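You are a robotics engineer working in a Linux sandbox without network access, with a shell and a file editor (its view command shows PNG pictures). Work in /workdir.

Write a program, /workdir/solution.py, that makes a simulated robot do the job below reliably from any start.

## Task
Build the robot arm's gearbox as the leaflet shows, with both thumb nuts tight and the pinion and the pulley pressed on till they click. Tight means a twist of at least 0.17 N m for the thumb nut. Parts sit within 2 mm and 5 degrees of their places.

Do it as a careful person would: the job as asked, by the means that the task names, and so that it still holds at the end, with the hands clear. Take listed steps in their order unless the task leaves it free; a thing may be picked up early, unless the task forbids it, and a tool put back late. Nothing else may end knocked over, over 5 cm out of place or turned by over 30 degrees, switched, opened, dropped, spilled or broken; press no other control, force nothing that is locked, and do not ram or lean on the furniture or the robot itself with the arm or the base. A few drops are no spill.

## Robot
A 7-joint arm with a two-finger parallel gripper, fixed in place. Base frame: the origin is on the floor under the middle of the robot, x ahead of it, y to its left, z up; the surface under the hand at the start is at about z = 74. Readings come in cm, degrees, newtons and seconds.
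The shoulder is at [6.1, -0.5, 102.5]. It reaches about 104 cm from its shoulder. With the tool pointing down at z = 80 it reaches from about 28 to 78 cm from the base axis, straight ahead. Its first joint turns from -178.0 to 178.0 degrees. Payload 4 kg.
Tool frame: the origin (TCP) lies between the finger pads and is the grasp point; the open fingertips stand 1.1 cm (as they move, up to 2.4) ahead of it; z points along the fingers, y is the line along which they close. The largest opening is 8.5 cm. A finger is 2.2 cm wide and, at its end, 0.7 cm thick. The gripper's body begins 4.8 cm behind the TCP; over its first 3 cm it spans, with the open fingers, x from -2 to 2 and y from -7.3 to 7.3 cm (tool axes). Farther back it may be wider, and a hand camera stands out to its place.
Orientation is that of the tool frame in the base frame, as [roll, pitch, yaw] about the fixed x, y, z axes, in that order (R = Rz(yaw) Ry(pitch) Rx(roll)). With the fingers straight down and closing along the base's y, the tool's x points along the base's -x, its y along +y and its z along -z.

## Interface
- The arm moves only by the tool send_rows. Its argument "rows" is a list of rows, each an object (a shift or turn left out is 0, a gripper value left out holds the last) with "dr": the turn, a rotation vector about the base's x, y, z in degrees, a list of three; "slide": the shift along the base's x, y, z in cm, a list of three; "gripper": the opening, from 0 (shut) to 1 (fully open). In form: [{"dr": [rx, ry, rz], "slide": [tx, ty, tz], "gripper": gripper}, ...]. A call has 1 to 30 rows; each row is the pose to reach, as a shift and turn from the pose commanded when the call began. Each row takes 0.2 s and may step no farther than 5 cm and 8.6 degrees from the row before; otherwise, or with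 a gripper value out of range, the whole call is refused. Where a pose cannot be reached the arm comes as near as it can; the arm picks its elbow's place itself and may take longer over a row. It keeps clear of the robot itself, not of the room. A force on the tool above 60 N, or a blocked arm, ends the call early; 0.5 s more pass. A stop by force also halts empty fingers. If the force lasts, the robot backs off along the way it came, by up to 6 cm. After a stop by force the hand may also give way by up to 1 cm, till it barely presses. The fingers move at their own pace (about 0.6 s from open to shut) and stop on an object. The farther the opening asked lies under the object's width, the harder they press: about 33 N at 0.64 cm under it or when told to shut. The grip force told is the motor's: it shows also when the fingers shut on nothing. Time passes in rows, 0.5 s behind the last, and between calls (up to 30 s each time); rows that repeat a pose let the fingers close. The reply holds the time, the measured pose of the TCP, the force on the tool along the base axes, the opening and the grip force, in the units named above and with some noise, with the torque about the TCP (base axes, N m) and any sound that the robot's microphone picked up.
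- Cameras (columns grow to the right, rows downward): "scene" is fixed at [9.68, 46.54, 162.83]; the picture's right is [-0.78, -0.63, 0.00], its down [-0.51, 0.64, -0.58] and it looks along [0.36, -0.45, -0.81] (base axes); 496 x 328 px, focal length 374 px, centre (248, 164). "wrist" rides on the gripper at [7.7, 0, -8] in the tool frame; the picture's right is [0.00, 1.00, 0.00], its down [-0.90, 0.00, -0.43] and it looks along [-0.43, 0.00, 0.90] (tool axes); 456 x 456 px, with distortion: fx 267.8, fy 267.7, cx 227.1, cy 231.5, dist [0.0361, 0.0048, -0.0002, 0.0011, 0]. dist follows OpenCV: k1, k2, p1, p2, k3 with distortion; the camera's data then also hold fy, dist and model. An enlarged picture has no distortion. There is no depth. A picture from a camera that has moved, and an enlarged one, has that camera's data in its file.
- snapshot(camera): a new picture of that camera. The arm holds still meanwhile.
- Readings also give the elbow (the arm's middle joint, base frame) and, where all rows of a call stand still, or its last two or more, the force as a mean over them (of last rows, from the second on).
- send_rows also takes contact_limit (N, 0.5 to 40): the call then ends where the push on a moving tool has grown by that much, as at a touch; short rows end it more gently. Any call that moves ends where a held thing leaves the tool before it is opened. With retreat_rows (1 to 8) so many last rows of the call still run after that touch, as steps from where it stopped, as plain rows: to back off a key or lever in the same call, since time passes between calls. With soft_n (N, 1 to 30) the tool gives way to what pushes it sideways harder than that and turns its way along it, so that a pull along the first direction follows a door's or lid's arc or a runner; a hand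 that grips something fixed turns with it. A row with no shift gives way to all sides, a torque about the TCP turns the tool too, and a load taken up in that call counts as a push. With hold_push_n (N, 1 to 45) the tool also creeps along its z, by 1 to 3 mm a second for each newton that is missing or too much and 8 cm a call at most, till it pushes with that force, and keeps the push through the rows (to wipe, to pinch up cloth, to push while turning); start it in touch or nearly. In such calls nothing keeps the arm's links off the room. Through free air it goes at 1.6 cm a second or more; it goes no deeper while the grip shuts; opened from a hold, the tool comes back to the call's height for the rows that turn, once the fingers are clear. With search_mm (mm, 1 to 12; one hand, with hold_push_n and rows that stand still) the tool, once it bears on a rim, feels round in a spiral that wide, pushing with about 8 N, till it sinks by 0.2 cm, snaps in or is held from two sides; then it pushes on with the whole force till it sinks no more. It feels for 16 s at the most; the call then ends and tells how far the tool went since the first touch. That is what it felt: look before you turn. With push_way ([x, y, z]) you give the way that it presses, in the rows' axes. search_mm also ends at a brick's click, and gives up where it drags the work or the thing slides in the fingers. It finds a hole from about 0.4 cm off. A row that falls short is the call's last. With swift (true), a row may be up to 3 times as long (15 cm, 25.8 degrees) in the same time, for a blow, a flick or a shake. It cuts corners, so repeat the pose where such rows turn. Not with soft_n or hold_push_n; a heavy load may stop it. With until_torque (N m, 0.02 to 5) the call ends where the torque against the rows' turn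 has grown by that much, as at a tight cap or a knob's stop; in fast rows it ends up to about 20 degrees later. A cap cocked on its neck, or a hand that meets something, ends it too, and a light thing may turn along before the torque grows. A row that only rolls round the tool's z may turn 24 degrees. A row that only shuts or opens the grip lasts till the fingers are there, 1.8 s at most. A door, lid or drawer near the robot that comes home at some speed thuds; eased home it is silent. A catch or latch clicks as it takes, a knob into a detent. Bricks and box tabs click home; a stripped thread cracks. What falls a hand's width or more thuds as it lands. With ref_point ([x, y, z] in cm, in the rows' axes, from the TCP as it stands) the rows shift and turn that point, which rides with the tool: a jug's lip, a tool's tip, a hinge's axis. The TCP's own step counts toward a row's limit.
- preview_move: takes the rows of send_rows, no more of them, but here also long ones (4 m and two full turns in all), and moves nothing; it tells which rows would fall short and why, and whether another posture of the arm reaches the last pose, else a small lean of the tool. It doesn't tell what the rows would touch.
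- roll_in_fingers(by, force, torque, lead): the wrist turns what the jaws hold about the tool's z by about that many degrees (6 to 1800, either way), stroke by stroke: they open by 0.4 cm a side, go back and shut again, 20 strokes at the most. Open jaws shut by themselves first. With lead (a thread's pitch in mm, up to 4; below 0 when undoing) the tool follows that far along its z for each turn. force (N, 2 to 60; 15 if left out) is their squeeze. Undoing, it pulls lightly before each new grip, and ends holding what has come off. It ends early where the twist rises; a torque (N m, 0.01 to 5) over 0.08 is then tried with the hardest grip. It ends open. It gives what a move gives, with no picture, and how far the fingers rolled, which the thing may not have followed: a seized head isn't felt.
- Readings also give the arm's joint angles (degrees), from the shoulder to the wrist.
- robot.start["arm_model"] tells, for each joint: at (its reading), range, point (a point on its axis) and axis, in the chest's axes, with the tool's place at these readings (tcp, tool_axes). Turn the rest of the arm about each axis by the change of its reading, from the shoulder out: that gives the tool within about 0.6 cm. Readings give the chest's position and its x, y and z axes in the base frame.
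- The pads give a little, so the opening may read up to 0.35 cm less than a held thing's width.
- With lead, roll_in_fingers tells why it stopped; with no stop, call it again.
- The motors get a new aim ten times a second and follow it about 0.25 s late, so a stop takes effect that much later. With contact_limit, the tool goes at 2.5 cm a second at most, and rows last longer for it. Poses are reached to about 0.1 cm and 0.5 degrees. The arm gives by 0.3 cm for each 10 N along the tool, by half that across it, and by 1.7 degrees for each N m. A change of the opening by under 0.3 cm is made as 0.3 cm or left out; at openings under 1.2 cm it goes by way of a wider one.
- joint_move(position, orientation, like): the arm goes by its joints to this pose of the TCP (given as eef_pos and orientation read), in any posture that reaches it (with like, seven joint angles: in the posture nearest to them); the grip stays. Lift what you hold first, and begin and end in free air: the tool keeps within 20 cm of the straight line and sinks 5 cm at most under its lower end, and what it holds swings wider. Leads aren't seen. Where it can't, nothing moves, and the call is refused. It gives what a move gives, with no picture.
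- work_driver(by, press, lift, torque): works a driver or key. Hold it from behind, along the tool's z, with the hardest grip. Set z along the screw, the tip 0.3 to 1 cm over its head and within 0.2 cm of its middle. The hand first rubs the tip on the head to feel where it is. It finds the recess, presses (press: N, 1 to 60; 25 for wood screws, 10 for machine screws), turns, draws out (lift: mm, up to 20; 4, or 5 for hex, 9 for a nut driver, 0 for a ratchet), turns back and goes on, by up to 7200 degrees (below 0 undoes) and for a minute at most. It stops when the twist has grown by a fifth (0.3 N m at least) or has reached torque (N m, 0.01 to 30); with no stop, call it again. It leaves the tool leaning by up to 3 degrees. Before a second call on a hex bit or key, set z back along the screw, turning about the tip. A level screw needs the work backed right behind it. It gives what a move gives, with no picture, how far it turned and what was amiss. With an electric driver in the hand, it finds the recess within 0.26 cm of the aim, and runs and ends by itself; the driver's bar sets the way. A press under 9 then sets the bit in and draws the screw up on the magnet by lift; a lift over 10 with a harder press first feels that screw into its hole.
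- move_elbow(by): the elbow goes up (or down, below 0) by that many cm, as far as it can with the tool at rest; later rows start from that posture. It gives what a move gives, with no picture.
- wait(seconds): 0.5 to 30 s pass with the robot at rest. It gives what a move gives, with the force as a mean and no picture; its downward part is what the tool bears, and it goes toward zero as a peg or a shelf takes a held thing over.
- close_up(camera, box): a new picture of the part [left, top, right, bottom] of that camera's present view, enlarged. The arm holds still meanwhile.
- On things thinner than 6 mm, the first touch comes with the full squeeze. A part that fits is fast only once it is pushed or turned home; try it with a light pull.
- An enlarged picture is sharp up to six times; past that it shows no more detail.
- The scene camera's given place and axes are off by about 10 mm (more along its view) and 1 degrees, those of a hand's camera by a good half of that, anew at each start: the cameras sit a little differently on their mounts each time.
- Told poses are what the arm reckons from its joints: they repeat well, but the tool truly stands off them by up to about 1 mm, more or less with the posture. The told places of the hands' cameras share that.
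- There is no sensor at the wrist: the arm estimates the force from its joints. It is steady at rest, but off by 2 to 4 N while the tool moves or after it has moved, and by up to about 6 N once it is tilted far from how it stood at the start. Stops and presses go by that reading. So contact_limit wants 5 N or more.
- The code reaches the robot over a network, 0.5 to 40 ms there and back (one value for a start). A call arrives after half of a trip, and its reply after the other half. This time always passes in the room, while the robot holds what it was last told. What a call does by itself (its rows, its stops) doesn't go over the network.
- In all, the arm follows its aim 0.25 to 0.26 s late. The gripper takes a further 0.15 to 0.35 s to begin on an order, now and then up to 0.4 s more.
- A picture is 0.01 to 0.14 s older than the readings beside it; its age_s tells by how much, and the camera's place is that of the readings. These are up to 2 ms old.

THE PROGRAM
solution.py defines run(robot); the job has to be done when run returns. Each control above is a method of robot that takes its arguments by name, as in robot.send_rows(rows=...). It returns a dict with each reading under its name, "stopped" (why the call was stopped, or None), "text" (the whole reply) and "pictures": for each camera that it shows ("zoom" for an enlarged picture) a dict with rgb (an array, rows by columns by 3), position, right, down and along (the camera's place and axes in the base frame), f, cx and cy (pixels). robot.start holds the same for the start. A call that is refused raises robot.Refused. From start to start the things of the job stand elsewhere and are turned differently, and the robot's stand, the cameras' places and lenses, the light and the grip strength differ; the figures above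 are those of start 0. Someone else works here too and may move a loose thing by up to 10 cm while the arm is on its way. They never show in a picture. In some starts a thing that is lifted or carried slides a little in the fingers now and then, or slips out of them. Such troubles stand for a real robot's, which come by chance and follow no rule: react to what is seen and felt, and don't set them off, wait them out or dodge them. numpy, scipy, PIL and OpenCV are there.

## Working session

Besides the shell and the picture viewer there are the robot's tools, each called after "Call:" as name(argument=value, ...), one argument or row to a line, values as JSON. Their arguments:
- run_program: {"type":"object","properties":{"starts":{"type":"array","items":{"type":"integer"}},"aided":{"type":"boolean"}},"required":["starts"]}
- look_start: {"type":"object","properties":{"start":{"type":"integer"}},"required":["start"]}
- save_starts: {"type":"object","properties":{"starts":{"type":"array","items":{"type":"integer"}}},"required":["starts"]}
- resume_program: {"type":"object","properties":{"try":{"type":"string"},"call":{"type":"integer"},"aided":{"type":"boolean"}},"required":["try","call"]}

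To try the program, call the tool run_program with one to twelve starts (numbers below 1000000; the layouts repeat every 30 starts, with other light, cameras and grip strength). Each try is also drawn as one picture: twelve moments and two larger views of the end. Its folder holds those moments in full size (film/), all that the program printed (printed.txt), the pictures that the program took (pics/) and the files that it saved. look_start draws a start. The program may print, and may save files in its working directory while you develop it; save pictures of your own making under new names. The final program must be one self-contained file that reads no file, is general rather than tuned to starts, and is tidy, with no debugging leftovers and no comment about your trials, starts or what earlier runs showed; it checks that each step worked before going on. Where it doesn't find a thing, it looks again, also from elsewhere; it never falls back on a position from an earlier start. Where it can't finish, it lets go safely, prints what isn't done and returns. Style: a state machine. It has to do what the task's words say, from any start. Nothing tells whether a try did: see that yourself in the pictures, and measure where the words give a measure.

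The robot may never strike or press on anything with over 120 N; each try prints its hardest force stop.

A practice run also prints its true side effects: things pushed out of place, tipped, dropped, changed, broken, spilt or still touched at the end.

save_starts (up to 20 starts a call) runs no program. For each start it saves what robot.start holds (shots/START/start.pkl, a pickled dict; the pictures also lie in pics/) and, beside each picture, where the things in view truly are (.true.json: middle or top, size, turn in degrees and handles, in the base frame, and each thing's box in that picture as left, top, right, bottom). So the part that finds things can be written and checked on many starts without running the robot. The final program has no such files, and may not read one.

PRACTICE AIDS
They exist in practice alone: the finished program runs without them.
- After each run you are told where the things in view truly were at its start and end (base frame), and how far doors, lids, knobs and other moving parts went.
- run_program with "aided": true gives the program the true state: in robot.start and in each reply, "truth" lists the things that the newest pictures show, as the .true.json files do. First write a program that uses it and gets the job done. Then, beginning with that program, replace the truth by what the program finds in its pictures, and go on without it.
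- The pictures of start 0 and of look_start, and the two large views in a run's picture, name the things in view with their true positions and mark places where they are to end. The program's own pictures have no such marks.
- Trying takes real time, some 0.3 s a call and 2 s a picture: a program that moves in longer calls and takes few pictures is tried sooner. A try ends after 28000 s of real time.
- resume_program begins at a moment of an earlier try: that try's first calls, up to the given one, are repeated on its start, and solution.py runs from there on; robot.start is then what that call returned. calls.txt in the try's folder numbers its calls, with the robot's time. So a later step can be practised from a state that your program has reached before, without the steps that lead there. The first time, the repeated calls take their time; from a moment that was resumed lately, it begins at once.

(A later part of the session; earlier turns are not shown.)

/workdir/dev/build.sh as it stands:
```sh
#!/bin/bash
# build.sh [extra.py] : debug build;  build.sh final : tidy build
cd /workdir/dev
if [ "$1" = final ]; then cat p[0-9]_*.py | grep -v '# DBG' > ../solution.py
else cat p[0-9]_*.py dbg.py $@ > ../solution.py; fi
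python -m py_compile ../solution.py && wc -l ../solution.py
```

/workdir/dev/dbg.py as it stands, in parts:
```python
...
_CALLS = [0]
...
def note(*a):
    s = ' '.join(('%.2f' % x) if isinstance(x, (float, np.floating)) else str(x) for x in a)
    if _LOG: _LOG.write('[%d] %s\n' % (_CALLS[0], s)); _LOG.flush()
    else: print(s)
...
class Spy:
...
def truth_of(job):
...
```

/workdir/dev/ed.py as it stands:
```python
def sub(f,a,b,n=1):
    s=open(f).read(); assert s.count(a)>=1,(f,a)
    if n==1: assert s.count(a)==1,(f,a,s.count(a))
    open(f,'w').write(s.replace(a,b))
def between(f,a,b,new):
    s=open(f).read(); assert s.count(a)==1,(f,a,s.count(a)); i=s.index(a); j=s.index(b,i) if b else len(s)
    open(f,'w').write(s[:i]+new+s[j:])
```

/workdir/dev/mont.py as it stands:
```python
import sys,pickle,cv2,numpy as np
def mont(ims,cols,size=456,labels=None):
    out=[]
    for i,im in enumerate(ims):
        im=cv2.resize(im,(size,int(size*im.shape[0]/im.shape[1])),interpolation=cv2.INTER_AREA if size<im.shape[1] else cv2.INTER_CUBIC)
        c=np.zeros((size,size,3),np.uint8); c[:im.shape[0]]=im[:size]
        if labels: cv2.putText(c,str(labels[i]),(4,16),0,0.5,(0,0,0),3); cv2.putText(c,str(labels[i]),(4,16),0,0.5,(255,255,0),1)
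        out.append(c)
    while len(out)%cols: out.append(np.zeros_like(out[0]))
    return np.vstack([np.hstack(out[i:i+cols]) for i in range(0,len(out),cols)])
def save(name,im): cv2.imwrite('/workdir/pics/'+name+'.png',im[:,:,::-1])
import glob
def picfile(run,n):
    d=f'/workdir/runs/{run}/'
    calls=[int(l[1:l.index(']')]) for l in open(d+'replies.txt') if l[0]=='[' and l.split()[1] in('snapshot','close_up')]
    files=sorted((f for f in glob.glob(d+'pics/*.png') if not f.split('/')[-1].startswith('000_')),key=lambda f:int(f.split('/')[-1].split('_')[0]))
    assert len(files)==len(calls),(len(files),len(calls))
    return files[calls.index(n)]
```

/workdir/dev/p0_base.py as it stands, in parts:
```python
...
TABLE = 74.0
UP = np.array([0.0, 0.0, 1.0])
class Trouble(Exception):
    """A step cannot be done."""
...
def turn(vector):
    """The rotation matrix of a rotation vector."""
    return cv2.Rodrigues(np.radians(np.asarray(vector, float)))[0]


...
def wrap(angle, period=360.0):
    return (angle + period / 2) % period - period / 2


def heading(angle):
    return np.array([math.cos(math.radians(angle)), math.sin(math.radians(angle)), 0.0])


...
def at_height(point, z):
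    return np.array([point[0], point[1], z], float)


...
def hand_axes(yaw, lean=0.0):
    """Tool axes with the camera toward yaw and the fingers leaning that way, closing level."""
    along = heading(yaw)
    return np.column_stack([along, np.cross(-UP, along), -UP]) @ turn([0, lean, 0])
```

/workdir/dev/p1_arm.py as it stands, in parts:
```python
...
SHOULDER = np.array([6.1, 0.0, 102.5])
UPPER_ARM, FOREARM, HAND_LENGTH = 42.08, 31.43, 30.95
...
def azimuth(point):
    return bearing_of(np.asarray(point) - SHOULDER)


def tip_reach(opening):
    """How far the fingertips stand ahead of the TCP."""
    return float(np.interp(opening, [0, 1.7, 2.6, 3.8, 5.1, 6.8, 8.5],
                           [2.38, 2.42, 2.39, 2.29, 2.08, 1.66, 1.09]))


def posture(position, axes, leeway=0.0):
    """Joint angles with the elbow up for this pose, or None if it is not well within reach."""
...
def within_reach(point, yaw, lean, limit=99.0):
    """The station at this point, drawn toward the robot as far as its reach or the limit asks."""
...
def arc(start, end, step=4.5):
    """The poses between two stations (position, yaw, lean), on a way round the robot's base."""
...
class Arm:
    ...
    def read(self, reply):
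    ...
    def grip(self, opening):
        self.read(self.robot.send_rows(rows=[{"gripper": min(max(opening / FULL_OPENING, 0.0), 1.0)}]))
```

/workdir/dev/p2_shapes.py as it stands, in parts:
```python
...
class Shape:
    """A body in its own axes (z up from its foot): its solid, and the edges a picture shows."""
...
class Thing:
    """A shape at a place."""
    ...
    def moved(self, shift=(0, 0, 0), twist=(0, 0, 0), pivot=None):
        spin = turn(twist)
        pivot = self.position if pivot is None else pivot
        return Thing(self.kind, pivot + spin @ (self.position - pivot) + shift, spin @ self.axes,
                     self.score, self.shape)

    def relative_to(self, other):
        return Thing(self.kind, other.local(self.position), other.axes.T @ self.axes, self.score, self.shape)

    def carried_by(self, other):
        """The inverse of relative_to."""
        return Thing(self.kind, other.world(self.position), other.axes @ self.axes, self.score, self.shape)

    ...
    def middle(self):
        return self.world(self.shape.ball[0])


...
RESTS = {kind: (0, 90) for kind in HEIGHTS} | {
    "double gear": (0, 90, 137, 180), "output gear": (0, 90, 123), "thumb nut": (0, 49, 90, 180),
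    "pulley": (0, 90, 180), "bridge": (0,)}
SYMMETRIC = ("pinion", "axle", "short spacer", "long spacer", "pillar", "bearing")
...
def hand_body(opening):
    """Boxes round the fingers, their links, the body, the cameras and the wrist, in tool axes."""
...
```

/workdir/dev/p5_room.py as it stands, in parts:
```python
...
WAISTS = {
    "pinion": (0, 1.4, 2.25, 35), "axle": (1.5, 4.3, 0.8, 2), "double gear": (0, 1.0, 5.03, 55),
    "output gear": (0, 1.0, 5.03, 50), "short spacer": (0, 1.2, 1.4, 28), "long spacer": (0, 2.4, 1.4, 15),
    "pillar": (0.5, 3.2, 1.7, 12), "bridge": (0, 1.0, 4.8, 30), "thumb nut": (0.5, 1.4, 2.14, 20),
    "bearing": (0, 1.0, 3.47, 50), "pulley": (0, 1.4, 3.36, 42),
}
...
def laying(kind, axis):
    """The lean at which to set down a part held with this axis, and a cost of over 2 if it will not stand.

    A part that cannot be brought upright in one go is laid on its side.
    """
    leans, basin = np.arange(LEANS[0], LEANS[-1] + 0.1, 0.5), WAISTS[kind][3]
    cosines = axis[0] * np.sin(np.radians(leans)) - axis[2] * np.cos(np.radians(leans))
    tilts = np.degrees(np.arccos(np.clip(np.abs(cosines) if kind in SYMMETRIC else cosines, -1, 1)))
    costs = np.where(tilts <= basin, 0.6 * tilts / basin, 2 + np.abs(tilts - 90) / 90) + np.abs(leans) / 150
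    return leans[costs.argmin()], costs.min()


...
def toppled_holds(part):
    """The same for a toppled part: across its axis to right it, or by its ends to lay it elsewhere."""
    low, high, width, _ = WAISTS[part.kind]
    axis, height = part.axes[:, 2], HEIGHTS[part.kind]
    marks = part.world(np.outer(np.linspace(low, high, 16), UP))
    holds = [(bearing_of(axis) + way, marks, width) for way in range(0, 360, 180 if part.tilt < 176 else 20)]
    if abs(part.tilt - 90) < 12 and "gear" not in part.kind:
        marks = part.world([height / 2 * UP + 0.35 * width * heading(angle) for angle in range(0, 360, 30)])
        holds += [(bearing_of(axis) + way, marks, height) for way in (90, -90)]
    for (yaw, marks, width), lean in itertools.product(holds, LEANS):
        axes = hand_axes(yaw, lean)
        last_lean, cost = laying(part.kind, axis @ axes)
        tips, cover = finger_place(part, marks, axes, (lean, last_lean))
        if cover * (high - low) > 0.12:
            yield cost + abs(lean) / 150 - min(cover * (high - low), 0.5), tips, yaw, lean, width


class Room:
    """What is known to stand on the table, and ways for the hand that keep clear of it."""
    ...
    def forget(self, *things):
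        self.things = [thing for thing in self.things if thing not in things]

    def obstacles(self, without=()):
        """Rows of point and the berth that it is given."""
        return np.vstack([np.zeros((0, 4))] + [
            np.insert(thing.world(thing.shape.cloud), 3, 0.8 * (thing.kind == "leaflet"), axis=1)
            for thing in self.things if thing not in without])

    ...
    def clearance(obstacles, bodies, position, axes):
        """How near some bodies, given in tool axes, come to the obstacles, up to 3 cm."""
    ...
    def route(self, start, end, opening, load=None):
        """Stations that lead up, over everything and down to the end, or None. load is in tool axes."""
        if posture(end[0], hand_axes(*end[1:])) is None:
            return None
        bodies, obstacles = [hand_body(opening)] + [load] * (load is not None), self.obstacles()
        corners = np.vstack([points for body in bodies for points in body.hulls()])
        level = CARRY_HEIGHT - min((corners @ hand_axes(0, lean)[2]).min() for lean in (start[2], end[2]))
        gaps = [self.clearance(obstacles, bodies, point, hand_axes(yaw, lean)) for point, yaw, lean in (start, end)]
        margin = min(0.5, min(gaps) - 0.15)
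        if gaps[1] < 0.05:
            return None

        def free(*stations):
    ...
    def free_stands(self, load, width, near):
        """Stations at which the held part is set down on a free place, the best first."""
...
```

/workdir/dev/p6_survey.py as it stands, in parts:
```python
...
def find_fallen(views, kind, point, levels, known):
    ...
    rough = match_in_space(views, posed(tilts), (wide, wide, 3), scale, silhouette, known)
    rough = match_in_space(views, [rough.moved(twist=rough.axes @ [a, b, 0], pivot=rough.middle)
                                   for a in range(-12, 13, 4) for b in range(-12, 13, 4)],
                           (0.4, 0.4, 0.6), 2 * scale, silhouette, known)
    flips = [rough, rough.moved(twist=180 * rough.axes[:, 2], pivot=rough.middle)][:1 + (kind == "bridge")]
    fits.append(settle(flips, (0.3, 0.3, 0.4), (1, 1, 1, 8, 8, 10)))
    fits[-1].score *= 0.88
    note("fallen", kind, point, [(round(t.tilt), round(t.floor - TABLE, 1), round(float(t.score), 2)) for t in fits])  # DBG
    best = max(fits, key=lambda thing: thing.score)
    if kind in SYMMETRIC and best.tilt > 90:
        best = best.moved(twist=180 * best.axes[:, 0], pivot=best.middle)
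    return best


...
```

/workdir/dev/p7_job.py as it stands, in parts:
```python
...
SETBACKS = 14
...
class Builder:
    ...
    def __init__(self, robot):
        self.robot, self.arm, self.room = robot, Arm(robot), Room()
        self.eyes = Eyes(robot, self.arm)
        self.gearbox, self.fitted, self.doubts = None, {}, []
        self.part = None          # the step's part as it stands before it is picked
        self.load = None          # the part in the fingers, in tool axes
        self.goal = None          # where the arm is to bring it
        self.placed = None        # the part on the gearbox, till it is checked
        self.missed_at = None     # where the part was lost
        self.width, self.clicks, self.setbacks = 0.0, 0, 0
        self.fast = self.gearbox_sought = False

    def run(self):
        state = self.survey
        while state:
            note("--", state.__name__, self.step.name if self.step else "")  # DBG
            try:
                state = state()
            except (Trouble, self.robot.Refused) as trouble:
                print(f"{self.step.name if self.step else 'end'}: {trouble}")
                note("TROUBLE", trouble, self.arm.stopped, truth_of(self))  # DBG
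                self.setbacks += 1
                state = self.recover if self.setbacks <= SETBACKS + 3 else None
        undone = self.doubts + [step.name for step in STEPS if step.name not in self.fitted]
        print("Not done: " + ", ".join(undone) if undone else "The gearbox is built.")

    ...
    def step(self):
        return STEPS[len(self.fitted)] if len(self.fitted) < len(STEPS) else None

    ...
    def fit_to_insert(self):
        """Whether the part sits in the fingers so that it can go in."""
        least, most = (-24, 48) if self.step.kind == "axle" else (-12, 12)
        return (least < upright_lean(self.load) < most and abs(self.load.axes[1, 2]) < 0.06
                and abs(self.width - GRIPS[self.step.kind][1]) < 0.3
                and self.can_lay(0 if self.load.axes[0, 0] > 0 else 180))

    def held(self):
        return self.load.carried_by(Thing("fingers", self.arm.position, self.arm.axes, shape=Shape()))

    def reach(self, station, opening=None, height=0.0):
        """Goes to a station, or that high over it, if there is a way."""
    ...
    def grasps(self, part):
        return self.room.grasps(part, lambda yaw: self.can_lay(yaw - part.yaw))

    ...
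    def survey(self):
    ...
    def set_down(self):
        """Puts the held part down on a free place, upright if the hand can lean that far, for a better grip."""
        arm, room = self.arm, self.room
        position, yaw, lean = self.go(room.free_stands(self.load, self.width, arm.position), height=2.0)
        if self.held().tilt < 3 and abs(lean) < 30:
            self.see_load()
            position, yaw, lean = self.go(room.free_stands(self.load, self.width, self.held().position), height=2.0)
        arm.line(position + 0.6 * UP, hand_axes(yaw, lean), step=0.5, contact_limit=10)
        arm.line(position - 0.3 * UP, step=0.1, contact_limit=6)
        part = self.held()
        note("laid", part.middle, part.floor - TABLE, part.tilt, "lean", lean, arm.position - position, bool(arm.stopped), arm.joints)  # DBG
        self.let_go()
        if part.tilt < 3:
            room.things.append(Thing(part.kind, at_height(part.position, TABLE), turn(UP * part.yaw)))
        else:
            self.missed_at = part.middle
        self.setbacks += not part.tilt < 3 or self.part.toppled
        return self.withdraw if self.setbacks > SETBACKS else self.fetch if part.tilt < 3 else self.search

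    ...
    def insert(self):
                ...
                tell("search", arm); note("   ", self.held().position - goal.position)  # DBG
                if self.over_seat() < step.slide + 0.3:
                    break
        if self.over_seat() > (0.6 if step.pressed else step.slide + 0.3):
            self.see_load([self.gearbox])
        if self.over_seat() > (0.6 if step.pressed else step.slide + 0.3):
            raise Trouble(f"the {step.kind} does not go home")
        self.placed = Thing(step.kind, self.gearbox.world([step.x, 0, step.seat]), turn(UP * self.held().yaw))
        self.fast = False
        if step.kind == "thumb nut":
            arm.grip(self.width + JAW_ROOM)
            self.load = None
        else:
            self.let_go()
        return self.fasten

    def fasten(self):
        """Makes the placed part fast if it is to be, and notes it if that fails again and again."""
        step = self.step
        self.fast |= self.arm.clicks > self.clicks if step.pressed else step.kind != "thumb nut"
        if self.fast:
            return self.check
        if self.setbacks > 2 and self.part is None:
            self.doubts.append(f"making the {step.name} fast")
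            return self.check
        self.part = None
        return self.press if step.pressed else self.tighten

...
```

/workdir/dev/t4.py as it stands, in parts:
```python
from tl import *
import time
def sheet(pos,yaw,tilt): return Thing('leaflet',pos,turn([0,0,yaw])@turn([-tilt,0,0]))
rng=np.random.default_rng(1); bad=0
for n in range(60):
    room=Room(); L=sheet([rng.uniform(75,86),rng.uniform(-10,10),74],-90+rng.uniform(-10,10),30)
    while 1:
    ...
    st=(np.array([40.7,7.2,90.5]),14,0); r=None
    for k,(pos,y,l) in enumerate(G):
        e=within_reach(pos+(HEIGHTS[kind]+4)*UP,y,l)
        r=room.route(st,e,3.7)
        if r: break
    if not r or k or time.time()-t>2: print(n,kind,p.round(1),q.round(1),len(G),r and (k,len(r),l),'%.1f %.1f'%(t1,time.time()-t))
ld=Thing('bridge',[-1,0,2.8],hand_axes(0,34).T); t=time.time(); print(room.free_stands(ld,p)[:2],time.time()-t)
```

```bash
cd /workdir/dev; python - <<'E'
exec(open('/workdir/dev/ed.py').read())
f='p7_job.py'
sub(f,'''        if self.setbacks > 2 and self.part is None:
            self.doubts.append(f"making the {step.name} fast")
            return self.check
        self.part = None
        return''','''        if self.fastenings == 3:
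            self.doubts.append(f"making the {step.name} fast")
            return self.check
        self.fastenings += 1
        return''')
sub(f,'''        self.fast = False
''','''        self.fast, self.fastenings = False, 0
''')
sub(f,'self.width, self.clicks, self.setbacks = 0.0, 0, 0','self.width = self.clicks = self.fastenings = self.setbacks = 0')
sub(f,'''        self.setbacks += not part.tilt < 3 or self.part.toppled
''','''        self.setbacks += 1
''')
sub(f,'''        part = self.held()
        note("laid"''','''        part = self.held().foot_down()
        note("laid"''')
sub('p6_survey.py','''    best = max(fits, key=lambda thing: thing.score)
    if kind in SYMMETRIC and best.tilt > 90:
        best = best.moved(twist=180 * best.axes[:, 0], pivot=best.middle)
    return best
''','''    return max(fits, key=lambda thing: thing.score).foot_down()
''')
sub('p2_shapes.py','''    def relative_to(self''','''    def foot_down(self):
        """The same thing; if its ends are alike, with the lower one called its foot."""
        flip = self.kind in SYMMETRIC and self.tilt > 90
        return self.moved(twist=180 * flip * self.axes[:, 0], pivot=self.middle)

    def relative_to(self''')
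E
sed -i 's/for k,(pos,y,l) in enumerate(G):/for k,(pos,y,l) in enumerate(g.station for g in G):/; s/free_stands(ld,p)/free_stands(ld,4.8,p)/' t4.py; python t4.py
cat > t6.py <<'E'
from tl import *
for kind in WAISTS:
    for tilt in RESTS[kind][1:]:
        a=turn(UP*90)@turn([0,tilt,0]); part=Thing(kind,[58,0,80],a); part=part.moved(UP*(TABLE-part.floor))
        room=Room(); room.things=[Thing('frame',[50,40,74]),part]
        t=time.time(); G=room.grasps(part); t1=time.time()-t
        g=G[0]; pos,yaw,lean=g.station; ax=hand_axes(yaw,lean)
        load=part.relative_to(Thing('fingers',pos,ax,shape=Shape())); l2,c=laying(kind,load.axes[:,2])
        room.forget(part); t=time.time(); S=room.free_stands(load,g.width,pos); t2=time.time()-t
        p2,y2,l2=S[0]; put=load.carried_by(Thing('fingers',p2,hand_axes(y2,l2),shape=Shape()))
        print(f'{kind:13s} {tilt:4d} cost {g.cost:.2f} yaw {wrap(yaw):4.0f} lean {lean:3d} w {g.width:.1f} -> {l2:4.0f} tilt {put.foot_down().tilt:.0f} drop {put.floor-TABLE:.2f} middle in tips',(load.middle-tip_reach(g.width)*UP).round(2),'at',put.middle.round(0),round(y2-azimuth(p2)),'%.1f %.1f'%(t1,t2))
E
python t6.py
```

```text
Still running in the background as job /tmp/bash_jobs.1000/72e115839033 (pid 4115).
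```

```bash
cat /tmp/bash_jobs.1000/72e115839033/stdout; ps aux --sort=-%cpu | head -4 | cut -c1-150
```

```text
USER       PID %CPU %MEM    VSZ   RSS TTY      STAT START   TIME COMMAND
root      2691  0.3  0.0      0     0 ?        I    01:09   0:21 [kdamond.0]
root         1  0.3  0.3  66288 13896 ?        S<Ll Dec27   0:39 /process_api --firecracker-init --addr 0.0.0.0:2024 --max-ws-buffer-size 32768 --bloc
```

```bash
kill -- -$(cat /tmp/bash_jobs.1000/72e115839033/pid); cd /workdir/dev; timeout 60 python -u t4.py
```

```text
0 double gear [72.7 34.5 74. ] [-24.3  -9.5  -5.5] 12 None 0.1 28.0
1 pinion [ 76.1 -10.3  74. ] [ 0.4 -4.3 -2.5] 12 (1, 3, 16) 0.4 1.9
```

```bash
cd /workdir/dev; cat > t7.py <<'E'
from tl import *
def sheet(pos,yaw,tilt): return Thing('leaflet',pos,turn([0,0,yaw])@turn([-tilt,0,0]))
import inspect
def J(p,a):
    span = p - HAND_LENGTH * a[:, 2] - SHOULDER
    r=posture(p,a,leeway=6 if np.linalg.norm(span)>73.5 and 0 else 1.2)
    return round(np.linalg.norm(span),1), None if r is None else r[4:].round(0)
room=Room(); part=Thing('double gear',[72.7,34.5,74]); room.things=[part]
G=room.grasps(part); pos,y,l=G[0].station; print(G[0])
e=within_reach(pos+6.3*UP,y,l); st=(np.array([40.7,7.2,90.5]),14,0)
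over=within_reach(at_height(e[0],90.5),y,l); print(e,over)
for p,a in arc(st,over,4)+arc(over,e,2): print(p.round(1),J(p,a))
E
timeout 60 python t7.py
```

```text
Grasp(cost=np.float64(-0.8112832352707128), station=(array([72.606, 34.432, 77.781]), np.float64(36.0), 8), width=2.27, opening=3.67)
(array([72.606, 34.432, 84.081]), np.float64(36.0), 8) (array([71.718, 33.972, 90.5  ]), np.float64(36.0), 8)
[43.9  8.9 90.5] (np.float64(42.9), array([-0., 49.,  3.]))
[47.1 10.7 90.5] (np.float64(45.7), array([-0., 50.,  4.]))
[50.2 12.7 90.5] (np.float64(48.5), array([-0., 52.,  4.]))
[53.2 14.8 90.5] (np.float64(51.4), array([-0., 54.,  5.]))
[56.1 17.1 90.5] (np.float64(54.3), array([-0., 56.,  6.]))
[59.  19.5 90.5] (np.float64(57.2), array([-1., 59.,  6.]))
[61.7 22.1 90.5] (np.float64(60.2), array([-1., 62.,  7.]))
[64.4 24.9 90.5] (np.float64(63.1), array([-1., 65.,  8.]))
[66.9 27.8 90.5] (np.float64(66.1), array([-1., 70.,  8.]))
[69.4 30.8 90.5] (np.float64(69.1), array([-1., 75.,  9.]))
[71.7 34.  90.5] (np.float64(72.1), array([-1., 84.,  9.]))
[71.9 34.1 88.9] (np.float64(71.9), array([-1., 82.,  9.]))
[72.2 34.2 87.3] (np.float64(71.8), array([-1., 80.,  9.]))
[72.4 34.3 85.7] (np.float64(71.7), array([-1., 79.,  9.]))
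[72.6 34.4 84.1] (np.float64(71.7), array([-1., 77.,  9.]))
```

```bash
cd /workdir/dev; cat > t7.py <<'E'
from tl import *
def sheet(pos,yaw,tilt): return Thing('leaflet',pos,turn([0,0,yaw])@turn([-tilt,0,0]))
rng=np.random.default_rng(1)
room=Room(); L=sheet([rng.uniform(75,86),rng.uniform(-10,10),74],-90+rng.uniform(-10,10),30)
part=Thing('double gear',[72.7,34.5,74]); room.things=[L,Thing('frame',[45.3,8.4,74],turn([0,0,-165.7])),part]
G=room.grasps(part); pos,y,l=G[0].station; print(G[0])
e=within_reach(pos+6.3*UP,y,l); st=(np.array([40.7,7.2,90.5]),14,0)
over=within_reach(at_height(e[0],90.5),y,l); print(e,over); O=room.obstacles()
for p,a in arc(st,st,1)+arc(st,over,4)+arc(over,e,2): print(p.round(1),posture(p,a,1) is not None,round(room.clearance(O,[hand_body(3.7)],p,a),2))
t=time.time(); print(room.route(st,e,3.7),time.time()-t)
E
timeout 60 python t7.py; grep -n "def route" -A42 p5_room.py | sed -n 8,18p
```

```text
Grasp(cost=np.float64(-0.8112832352707128), station=(array([72.606, 34.432, 77.781]), np.float64(36.0), 8), width=2.27, opening=3.67)
(array([72.606, 34.432, 84.081]), np.float64(36.0), 8) (array([71.718, 33.972, 90.5  ]), np.float64(36.0), 8)
[40.7  7.2 90.5] True 3.0
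[43.9  8.9 90.5] True 3.0
[47.1 10.7 90.5] True 3.0
[50.2 12.7 90.5] True 2.77
[53.2 14.8 90.5] True 2.44
[56.1 17.1 90.5] True 3.0
[59.  19.5 90.5] True 3.0
[61.7 22.1 90.5] True 3.0
[64.4 24.9 90.5] True 3.0
[66.9 27.8 90.5] True 3.0
[69.4 30.8 90.5] True 3.0
[71.7 34.  90.5] True 3.0
[71.9 34.1 88.9] True 3.0
[72.2 34.2 87.3] True 3.0
[72.4 34.3 85.7] True 3.0
[72.6 34.4 84.1] True 3.0
[(array([40.7,  7.2, 90.5]), 14, 0), (array([71.718, 33.972, 90.429]), np.float64(36.0), 8), (array([72.606, 34.432, 84.081]), np.float64(36.0), 8)] 0.05223488807678223
133-        gaps = [self.clearance(obstacles, bodies, point, hand_axes(yaw, lean)) for point, yaw, lean in (start, end)]
134-        margin = min(0.5, min(gaps) - 0.15)
135-        if gaps[1] < 0.05:
136-            return None
137-
138-        def free(*stations):
139-            return all(posture(*pose, leeway=1) is not None and self.clearance(obstacles, bodies, *pose) > margin
140-                       for a, b in zip(stations, stations[1:]) for pose in arc(a, b, 1.0))
141-
142-        def exits(station, detours):
143-            point, yaw, lean = station
```

```bash
cd /workdir/dev; python - <<'E'
exec(open('/workdir/dev/ed.py').read())
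sub('p5_room.py','''        if posture(end[0], hand_axes(*end[1:])) is None:
            return None
''','''        end = (end[0], azimuth(end[0]) + wrap(end[1] - azimuth(end[0])), end[2])
        if posture(end[0], hand_axes(*end[1:])) is None:
            return None
''')
E
timeout 200 python -u t4.py
cat > t6.py <<'E'
from tl import *
for kind in WAISTS:
    for tilt in RESTS[kind][1:]:
        a=turn(UP*90)@turn([0,tilt,0]); part=Thing(kind,[58,0,80],a); part=part.moved(UP*(TABLE-part.floor))
        room=Room(); room.things=[Thing('frame',[50,40,74]),part]
        t=time.time(); G=room.grasps(part); t1=time.time()-t
        g=G[0]; pos,yaw,lean=g.station; ax=hand_axes(yaw,lean)
        load=part.relative_to(Thing('fingers',pos,ax,shape=Shape())); l2,c=laying(kind,load.axes[:,2])
        room.forget(part); t=time.time(); S=room.free_stands(load,g.width,pos); t2=time.time()-t
        p2,y2,l2=S[0]; put=load.carried_by(Thing('fingers',p2,hand_axes(y2,l2),shape=Shape()))
        r=room.route((pos+3*UP,azimuth(pos)+wrap(yaw-azimuth(pos)),lean),(p2+2*UP,y2,l2),g.width,load)
        print(f'{kind:13s} {tilt:4d} cost {g.cost:.2f} yaw {wrap(yaw):4.0f} lean {lean:3d} w {g.width:.1f} -> {l2:4.0f} tilt {put.foot_down().tilt:.0f} drop {put.floor-TABLE:.2f} mid',(load.middle-tip_reach(g.width)*UP).round(2),'at',put.middle.round(0),round(y2-azimuth(p2)),r and len(r),'%.1f %.1f'%(t1,t2),flush=True)
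E
timeout 300 python t6.py
```

```text
9 pinion [ 88.9 -26.5  74. ] [30.3  7.2  4.2] 0 None 0.1 0.1
32 double gear [ 88.6 -26.1  74. ] [26.6  8.1  4.7] 0 None 0.1 0.1
[(array([53.133, 28.521, 76.88 ]), 122, np.float64(34.0)), (array([52.352, 29.77 , 76.88 ]), -58, np.float64(34.0))] 1.3651766777038574
pinion          90 cost -0.40 yaw   90 lean -37 w 2.2 ->   53 tilt 0 drop 0.00 mid [-0.45  0.   -0.05] at [58.  4. 75.] 92 1 0.1 0.4
axle            90 cost -0.05 yaw  -90 lean -37 w 0.8 ->   53 tilt 0 drop 0.00 mid [0.1  0.   0.45] at [58. -0. 77.] 93 1 0.1 0.4
double gear     90 cost -0.40 yaw   90 lean -37 w 5.0 ->   53 tilt 0 drop 0.25 mid [-0.13  0.   -0.79] at [58.  4. 75.] 91 1 0.0 0.4
double gear    137 cost 0.11 yaw   90 lean -37 w 5.0 ->   53 tilt 47 drop 0.00 mid [ 0.64  0.   -0.29] at [58.  0. 77.] 92 1 0.0 0.4
double gear    180 cost 1.33 yaw  -10 lean -37 w 5.0 ->   53 tilt 90 drop 0.00 mid [ 0.39  0.   -0.18] at [61.  0. 77.] 92 1 0.2 0.4
output gear     90 cost -0.40 yaw   90 lean -37 w 5.0 ->   53 tilt 0 drop 0.25 mid [ 0.55  0.   -1.3 ] at [58.  4. 76.] 91 1 0.0 0.4
output gear    123 cost -0.00 yaw   90 lean -37 w 5.0 ->   53 tilt 33 drop 0.00 mid [ 1.5   0.   -0.45] at [58.  0. 77.] 92 1 0.0 0.4
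short spacer    90 cost -0.08 yaw   90 lean -15 w 1.4 ->   53 tilt 22 drop 0.13 mid [-0.25  0.   -0.2 ] at [58. -0. 75.] 92 1 0.0 0.4
long spacer     90 cost -0.40 yaw   90 lean -37 w 1.4 ->   53 tilt 0 drop 0.00 mid [0.2 0.  0. ] at [58.  4. 75.] 92 1 0.0 0.4
pillar          90 cost -0.40 yaw   90 lean -37 w 1.7 ->   53 tilt 0 drop 0.00 mid [-0.05  0.    0.  ] at [58.  4. 76.] 92 1 0.0 0.4
thumb nut       49 cost -0.67 yaw   90 lean -37 w 2.1 ->   12 tilt 0 drop 0.02 mid [ 0.2   0.   -0.31] at [58.  0. 75.] 0 1 0.0 0.8
thumb nut       90 cost -0.40 yaw   90 lean -37 w 2.1 ->   53 tilt 0 drop 0.15 mid [-0.3  0.  -0.1] at [58.  4. 75.] 92 1 0.0 0.4
thumb nut      180 cost 1.50 yaw  -10 lean   0 w 2.1 ->   53 tilt 127 drop 0.00 mid [-0.1  -0.   -0.55] at [61.  0. 75.] 91 1 0.2 0.4
bearing         90 cost -0.40 yaw   90 lean -37 w 3.5 ->   53 tilt 0 drop 0.25 mid [-0.65  0.   -0.4 ] at [58.  4. 75.] 91 1 0.1 0.4
pulley          90 cost -0.40 yaw   90 lean -37 w 3.4 ->   53 tilt 0 drop 0.05 mid [-0.65  0.   -0.4 ] at [58.  4. 75.] 91 1 0.0 0.4
pulley         180 cost 1.33 yaw  -10 lean -37 w 3.4 ->   53 tilt 90 drop -0.00 mid [ 0.6 -0.  -0.3] at [61.  0. 76.] 92 1 0.2 0.4
```

```bash
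cd /workdir/dev; python - <<'E'
exec(open('/workdir/dev/ed.py').read())
sub('p5_room.py','2 + np.abs(tilts - 90) / 90)','2 + np.minimum(np.abs(tilts - 90) / 20, 1.5))')
sub('p5_room.py','(high - low) > 0.12:','(high - low) > 0.07:')
E
cat > x4.py <<'E'

# ---- experiment: topple each part, then recover it
class Test(Builder):
    def run(self):
        global STEPS
        self.rng = np.random.default_rng(int(abs(self.robot.start['eef_pos'][0]) * 100) + SEED)
        self.survey()
        steps = [s for s in STEPS if s.name in TESTS]
        steps = [steps[k] for k in self.rng.permutation(len(steps))]
        for step in steps:
            STEPS = [step]; self.sab = False; self.setbacks = 0; self.result = 'FAIL'; self.missed_at = None; self.load = None
            c0 = _CALLS[0]; state = self.fetch
            while state:
                note("--", state.__name__, step.name)
                try: state = state()
                except (Trouble, self.robot.Refused) as trouble:
                    note("TROUBLE", trouble, self.arm.stopped, truth_of(self)); self.setbacks += 1
                    state = self.recover if self.setbacks <= SETBACKS + 3 else None
            note('RESULT', step.name, self.result, self.setbacks, _CALLS[0] - c0); print(step.name, self.result, self.setbacks)
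    def aim(self):
        if not self.fit_to_insert(): return self.set_down
        arm, room = self.arm, self.room
        if self.sab:
            self.result = 'OK'; note('HELD', truth_of(self)); self.set_down(); return None
        self.sab = True
        for _ in range(40):
            around, out = self.rng.uniform(-35, 50), self.rng.uniform(40, 66)
            place = at_height(SHOULDER + out * heading(around), TABLE)
            if np.hypot(*(room.obstacles()[:, :2] - place[:2]).T).min() < 3: continue
            yaw = around + self.rng.choice([-90, 90]) + self.rng.uniform(-25, 25)
            lean = 25 if self.step.kind == 'bridge' else 53
            if self.reach((place + self.rng.uniform(6, 11) * UP, yaw, lean)): break
        arm.grip(self.width + 2); self.robot.wait(seconds=2); self.load = None; self.missed_at = arm.position
        note('DROPPED', arm.position)
        raise Trouble('sabotage')
def run(robot):
    try: Test(Spy(robot)).run()
    except Exception: note(traceback.format_exc()); print('CRASH')
SEED = 0
TESTS = ['pinion', 'axle 1', 'gear on axle 1', 'spacer on axle 2', 'spacer on axle 3', 'output gear', 'pillar 1', 'thumb nut 1', 'pulley']
E
./build.sh x4.py
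```

```text
2123 ../solution.py
```

Call:
run_program(
  starts=[8,10,12],
  aided=true,
)

```text
start 8: the program ran to its end; ended at 1187 s after 621 calls; force stops 0; side effects: none; picture: runs/017_start8/film.png
truly, at the start (base frame, cm): gearbox frame middle [48.4, 35.3, 80.0], turned 176.0 degrees; steel axle middle [54.7, -10.6, 77.3], turned -78.0 degrees; steel axle middle [55.6, -14.9, 77.3], turned -78.0 degrees; steel axle middle [56.5, -19.3, 77.3], turned -78.0 degrees; double gear middle [51.7, 13.2, 75.1], turned 157.0 degrees; double gear middle [34.5, 20.3, 75.1], turned -83.0 degrees; output gear middle [51.1, 3.4, 76.0], turned -75.0 degrees; short spacer middle [46.1, -7.8, 74.6], turned 144.0 degrees; short spacer middle [70.5, -12.7, 74.6], turned -2.0 degrees; long spacer middle [65.4, -19.3, 75.2], turned 134.0 degrees; pillar middle [49.5, -25.7, 75.8], turned -123.0 degrees; pillar middle [72.7, 1.4, 75.8], turned 99.0 degrees; gearbox bridge middle [62.3, 13.5, 74.5], turned -95.0 degrees; ball bearing middle [35.8, 5.7, 74.5], turned 112.0 degrees; motor pinion middle [71.6, 21.0, 74.7], turned 140.0 degrees; thumb nut middle [66.4, -7.9, 74.7], turned -15.0 degrees
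truly, at the end (base frame, cm): 
gear on axle 1 OK 2
spacer on axle 3 OK 3
pulley OK 4
thumb nut 1 OK 4
output gear OK 2
pinion OK 4
axle 1 OK 3
spacer on axle 2 OK 5
pillar 1 OK 3

start 10: the program ran to its end; ended at 1197 s after 646 calls; force stops 0; side effects: none; picture: runs/017_start10/film.png
truly, at the start (base frame, cm): gearbox frame middle [60.2, 8.5, 80.0], turned 89.0 degrees; steel axle middle [54.3, -10.1, 77.3], turned -104.0 degrees; steel axle middle [53.3, -14.4, 77.3], turned -104.0 degrees; steel axle middle [52.2, -18.7, 77.3], turned -104.0 degrees; double gear middle [43.8, 5.0, 75.1], turned -81.0 degrees; double gear middle [56.5, 27.1, 75.1], turned -158.0 degrees; output gear middle [83.2, 38.4, 76.0], turned -49.0 degrees; short spacer middle [37.9, -12.6, 74.6], turned 17.0 degrees; short spacer middle [51.7, 8.6, 74.6], turned -13.0 degrees; long spacer middle [68.9, -5.4, 75.2], turned 167.0 degrees; pillar middle [59.5, -19.4, 75.8], turned -68.0 degrees; pillar middle [73.4, -20.9, 75.8], turned 110.0 degrees; gearbox bridge middle [71.0, 8.0, 74.5], turned -90.0 degrees; ball bearing middle [47.9, 19.9, 74.5], turned 62.0 degrees; motor pinion middle [64.6, 32.0, 74.7], turned 56.0 degrees; thumb nut middle [69.1, -16.3, 74.7], turned -22.0 degrees
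truly, at the end (base frame, cm): gearbox frame middle [60.2, 8.5, 80.0], turned 89.0 degrees; steel axle middle [48.8, 47.5, 76.9], turned 138.0 degrees; steel axle middle [62.9, -12.2, 76.9], turned -56.0 degrees; steel axle middle [52.2, -18.7, 77.3], turned -104.0 degrees; double gear middle [46.1, -2.8, 75.1], turned -41.0 degrees; double gear middle [56.5, 27.1, 75.1], turned -158.0 degrees; short spacer middle [38.9, -9.4, 74.6], turned 20.0 degrees; short spacer middle [42.3, -28.5, 74.6], turned -159.0 degrees; long spacer middle [50.4, 12.7, 75.2], turned -103.0 degrees; pillar middle [63.5, -20.9, 75.8], turned 112.0 degrees; gearbox bridge middle [71.0, 8.0, 74.5], turned -90.0 degrees; ball bearing middle [47.9, 19.9, 74.5], turned 62.0 degrees; motor pinion middle [52.8, -29.2, 74.7], turned -33.0 degrees; thumb nut middle [53.0, 39.1, 74.7], turned 139.0 degrees; thumb nut middle [42.6, -16.3, 74.7], turned 112.0 degrees; belt pulley middle [41.4, 29.5, 74.7], turned 115.0 degrees
pillar 1 OK 3
spacer on axle 2 OK 2
output gear OK 5
spacer on axle 3 OK 3
gear on axle 1 OK 2
axle 1 OK 3
pulley OK 2
pinion OK 2
thumb nut 1 OK 5

start 12: the program ran to its end; ended at 1004 s after 562 calls; force stops 0; side effects: none; picture: runs/017_start12/film.png
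truly, at the start (base frame, cm): gearbox frame middle [55.1, 5.2, 80.0], turned 176.0 degrees; steel axle middle [49.3, -11.1, 77.3], turned -76.0 degrees; steel axle middle [50.4, -15.4, 77.3], turned -76.0 degrees; steel axle middle [51.5, -19.7, 77.3], turned -76.0 degrees; double gear middle [49.1, 37.1, 75.1], turned -49.0 degrees; double gear middle [49.4, 15.4, 75.1], turned -1.0 degrees; output gear middle [73.1, 6.5, 76.0], turned -165.0 degrees; short spacer middle [42.3, -20.1, 74.6], turned -153.0 degrees; short spacer middle [64.4, -13.4, 74.6], turned -72.0 degrees; long spacer middle [64.8, -3.4, 75.2], turned 170.0 degrees; pillar middle [70.9, -3.3, 75.8], turned 108.0 degrees; pillar middle [65.0, -23.3, 75.8], turned 54.0 degrees; gearbox bridge middle [69.1, 18.0, 74.5], turned 0.0 degrees; ball bearing middle [76.6, 32.9, 74.5], turned 3.0 degrees; motor pinion middle [55.3, 23.4, 74.7], turned -36.0 degrees; thumb nut middle [64.0, -18.4, 74.7], turned -136.0 degrees
truly, at the end (base frame, cm): gearbox frame middle [55.1, 5.2, 80.0], turned 176.0 degrees; steel axle middle [60.4, 34.0, 76.9], turned 63.0 degrees; steel axle middle [57.0, -10.8, 76.9], turned -57.0 degrees; steel axle middle [51.5, -19.6, 77.3], turned -76.0 degrees; double gear middle [49.1, 37.1, 75.1], turned -49.0 degrees; double gear middle [45.4, 17.5, 75.1], turned 61.0 degrees; output gear middle [55.2, -41.2, 76.0], turned 98.0 degrees; short spacer middle [41.6, -18.7, 74.6], turned -151.0 degrees; short spacer middle [50.0, -27.8, 74.6], turned 4.0 degrees; long spacer middle [63.7, -8.0, 75.2], turned 101.0 degrees; pillar middle [43.3, 27.2, 75.8], turned 145.0 degrees; pillar middle [65.0, -23.3, 75.8], turned 54.0 degrees; gearbox bridge middle [69.1, 18.0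, 74.5], turned 0.0 degrees; ball bearing middle [76.6, 32.9, 74.5], turned 3.0 degrees; thumb nut middle [57.9, -32.4, 74.7], turned -38.0 degrees; belt pulley middle [36.9, 34.3, 74.7], turned -90.0 degrees
spacer on axle 2 OK 3
axle 1 OK 3
pillar 1 OK 3
output gear OK 2
gear on axle 1 OK 2
pinion OK 4
pulley OK 2
spacer on axle 3 OK 2
thumb nut 1 OK 4
```

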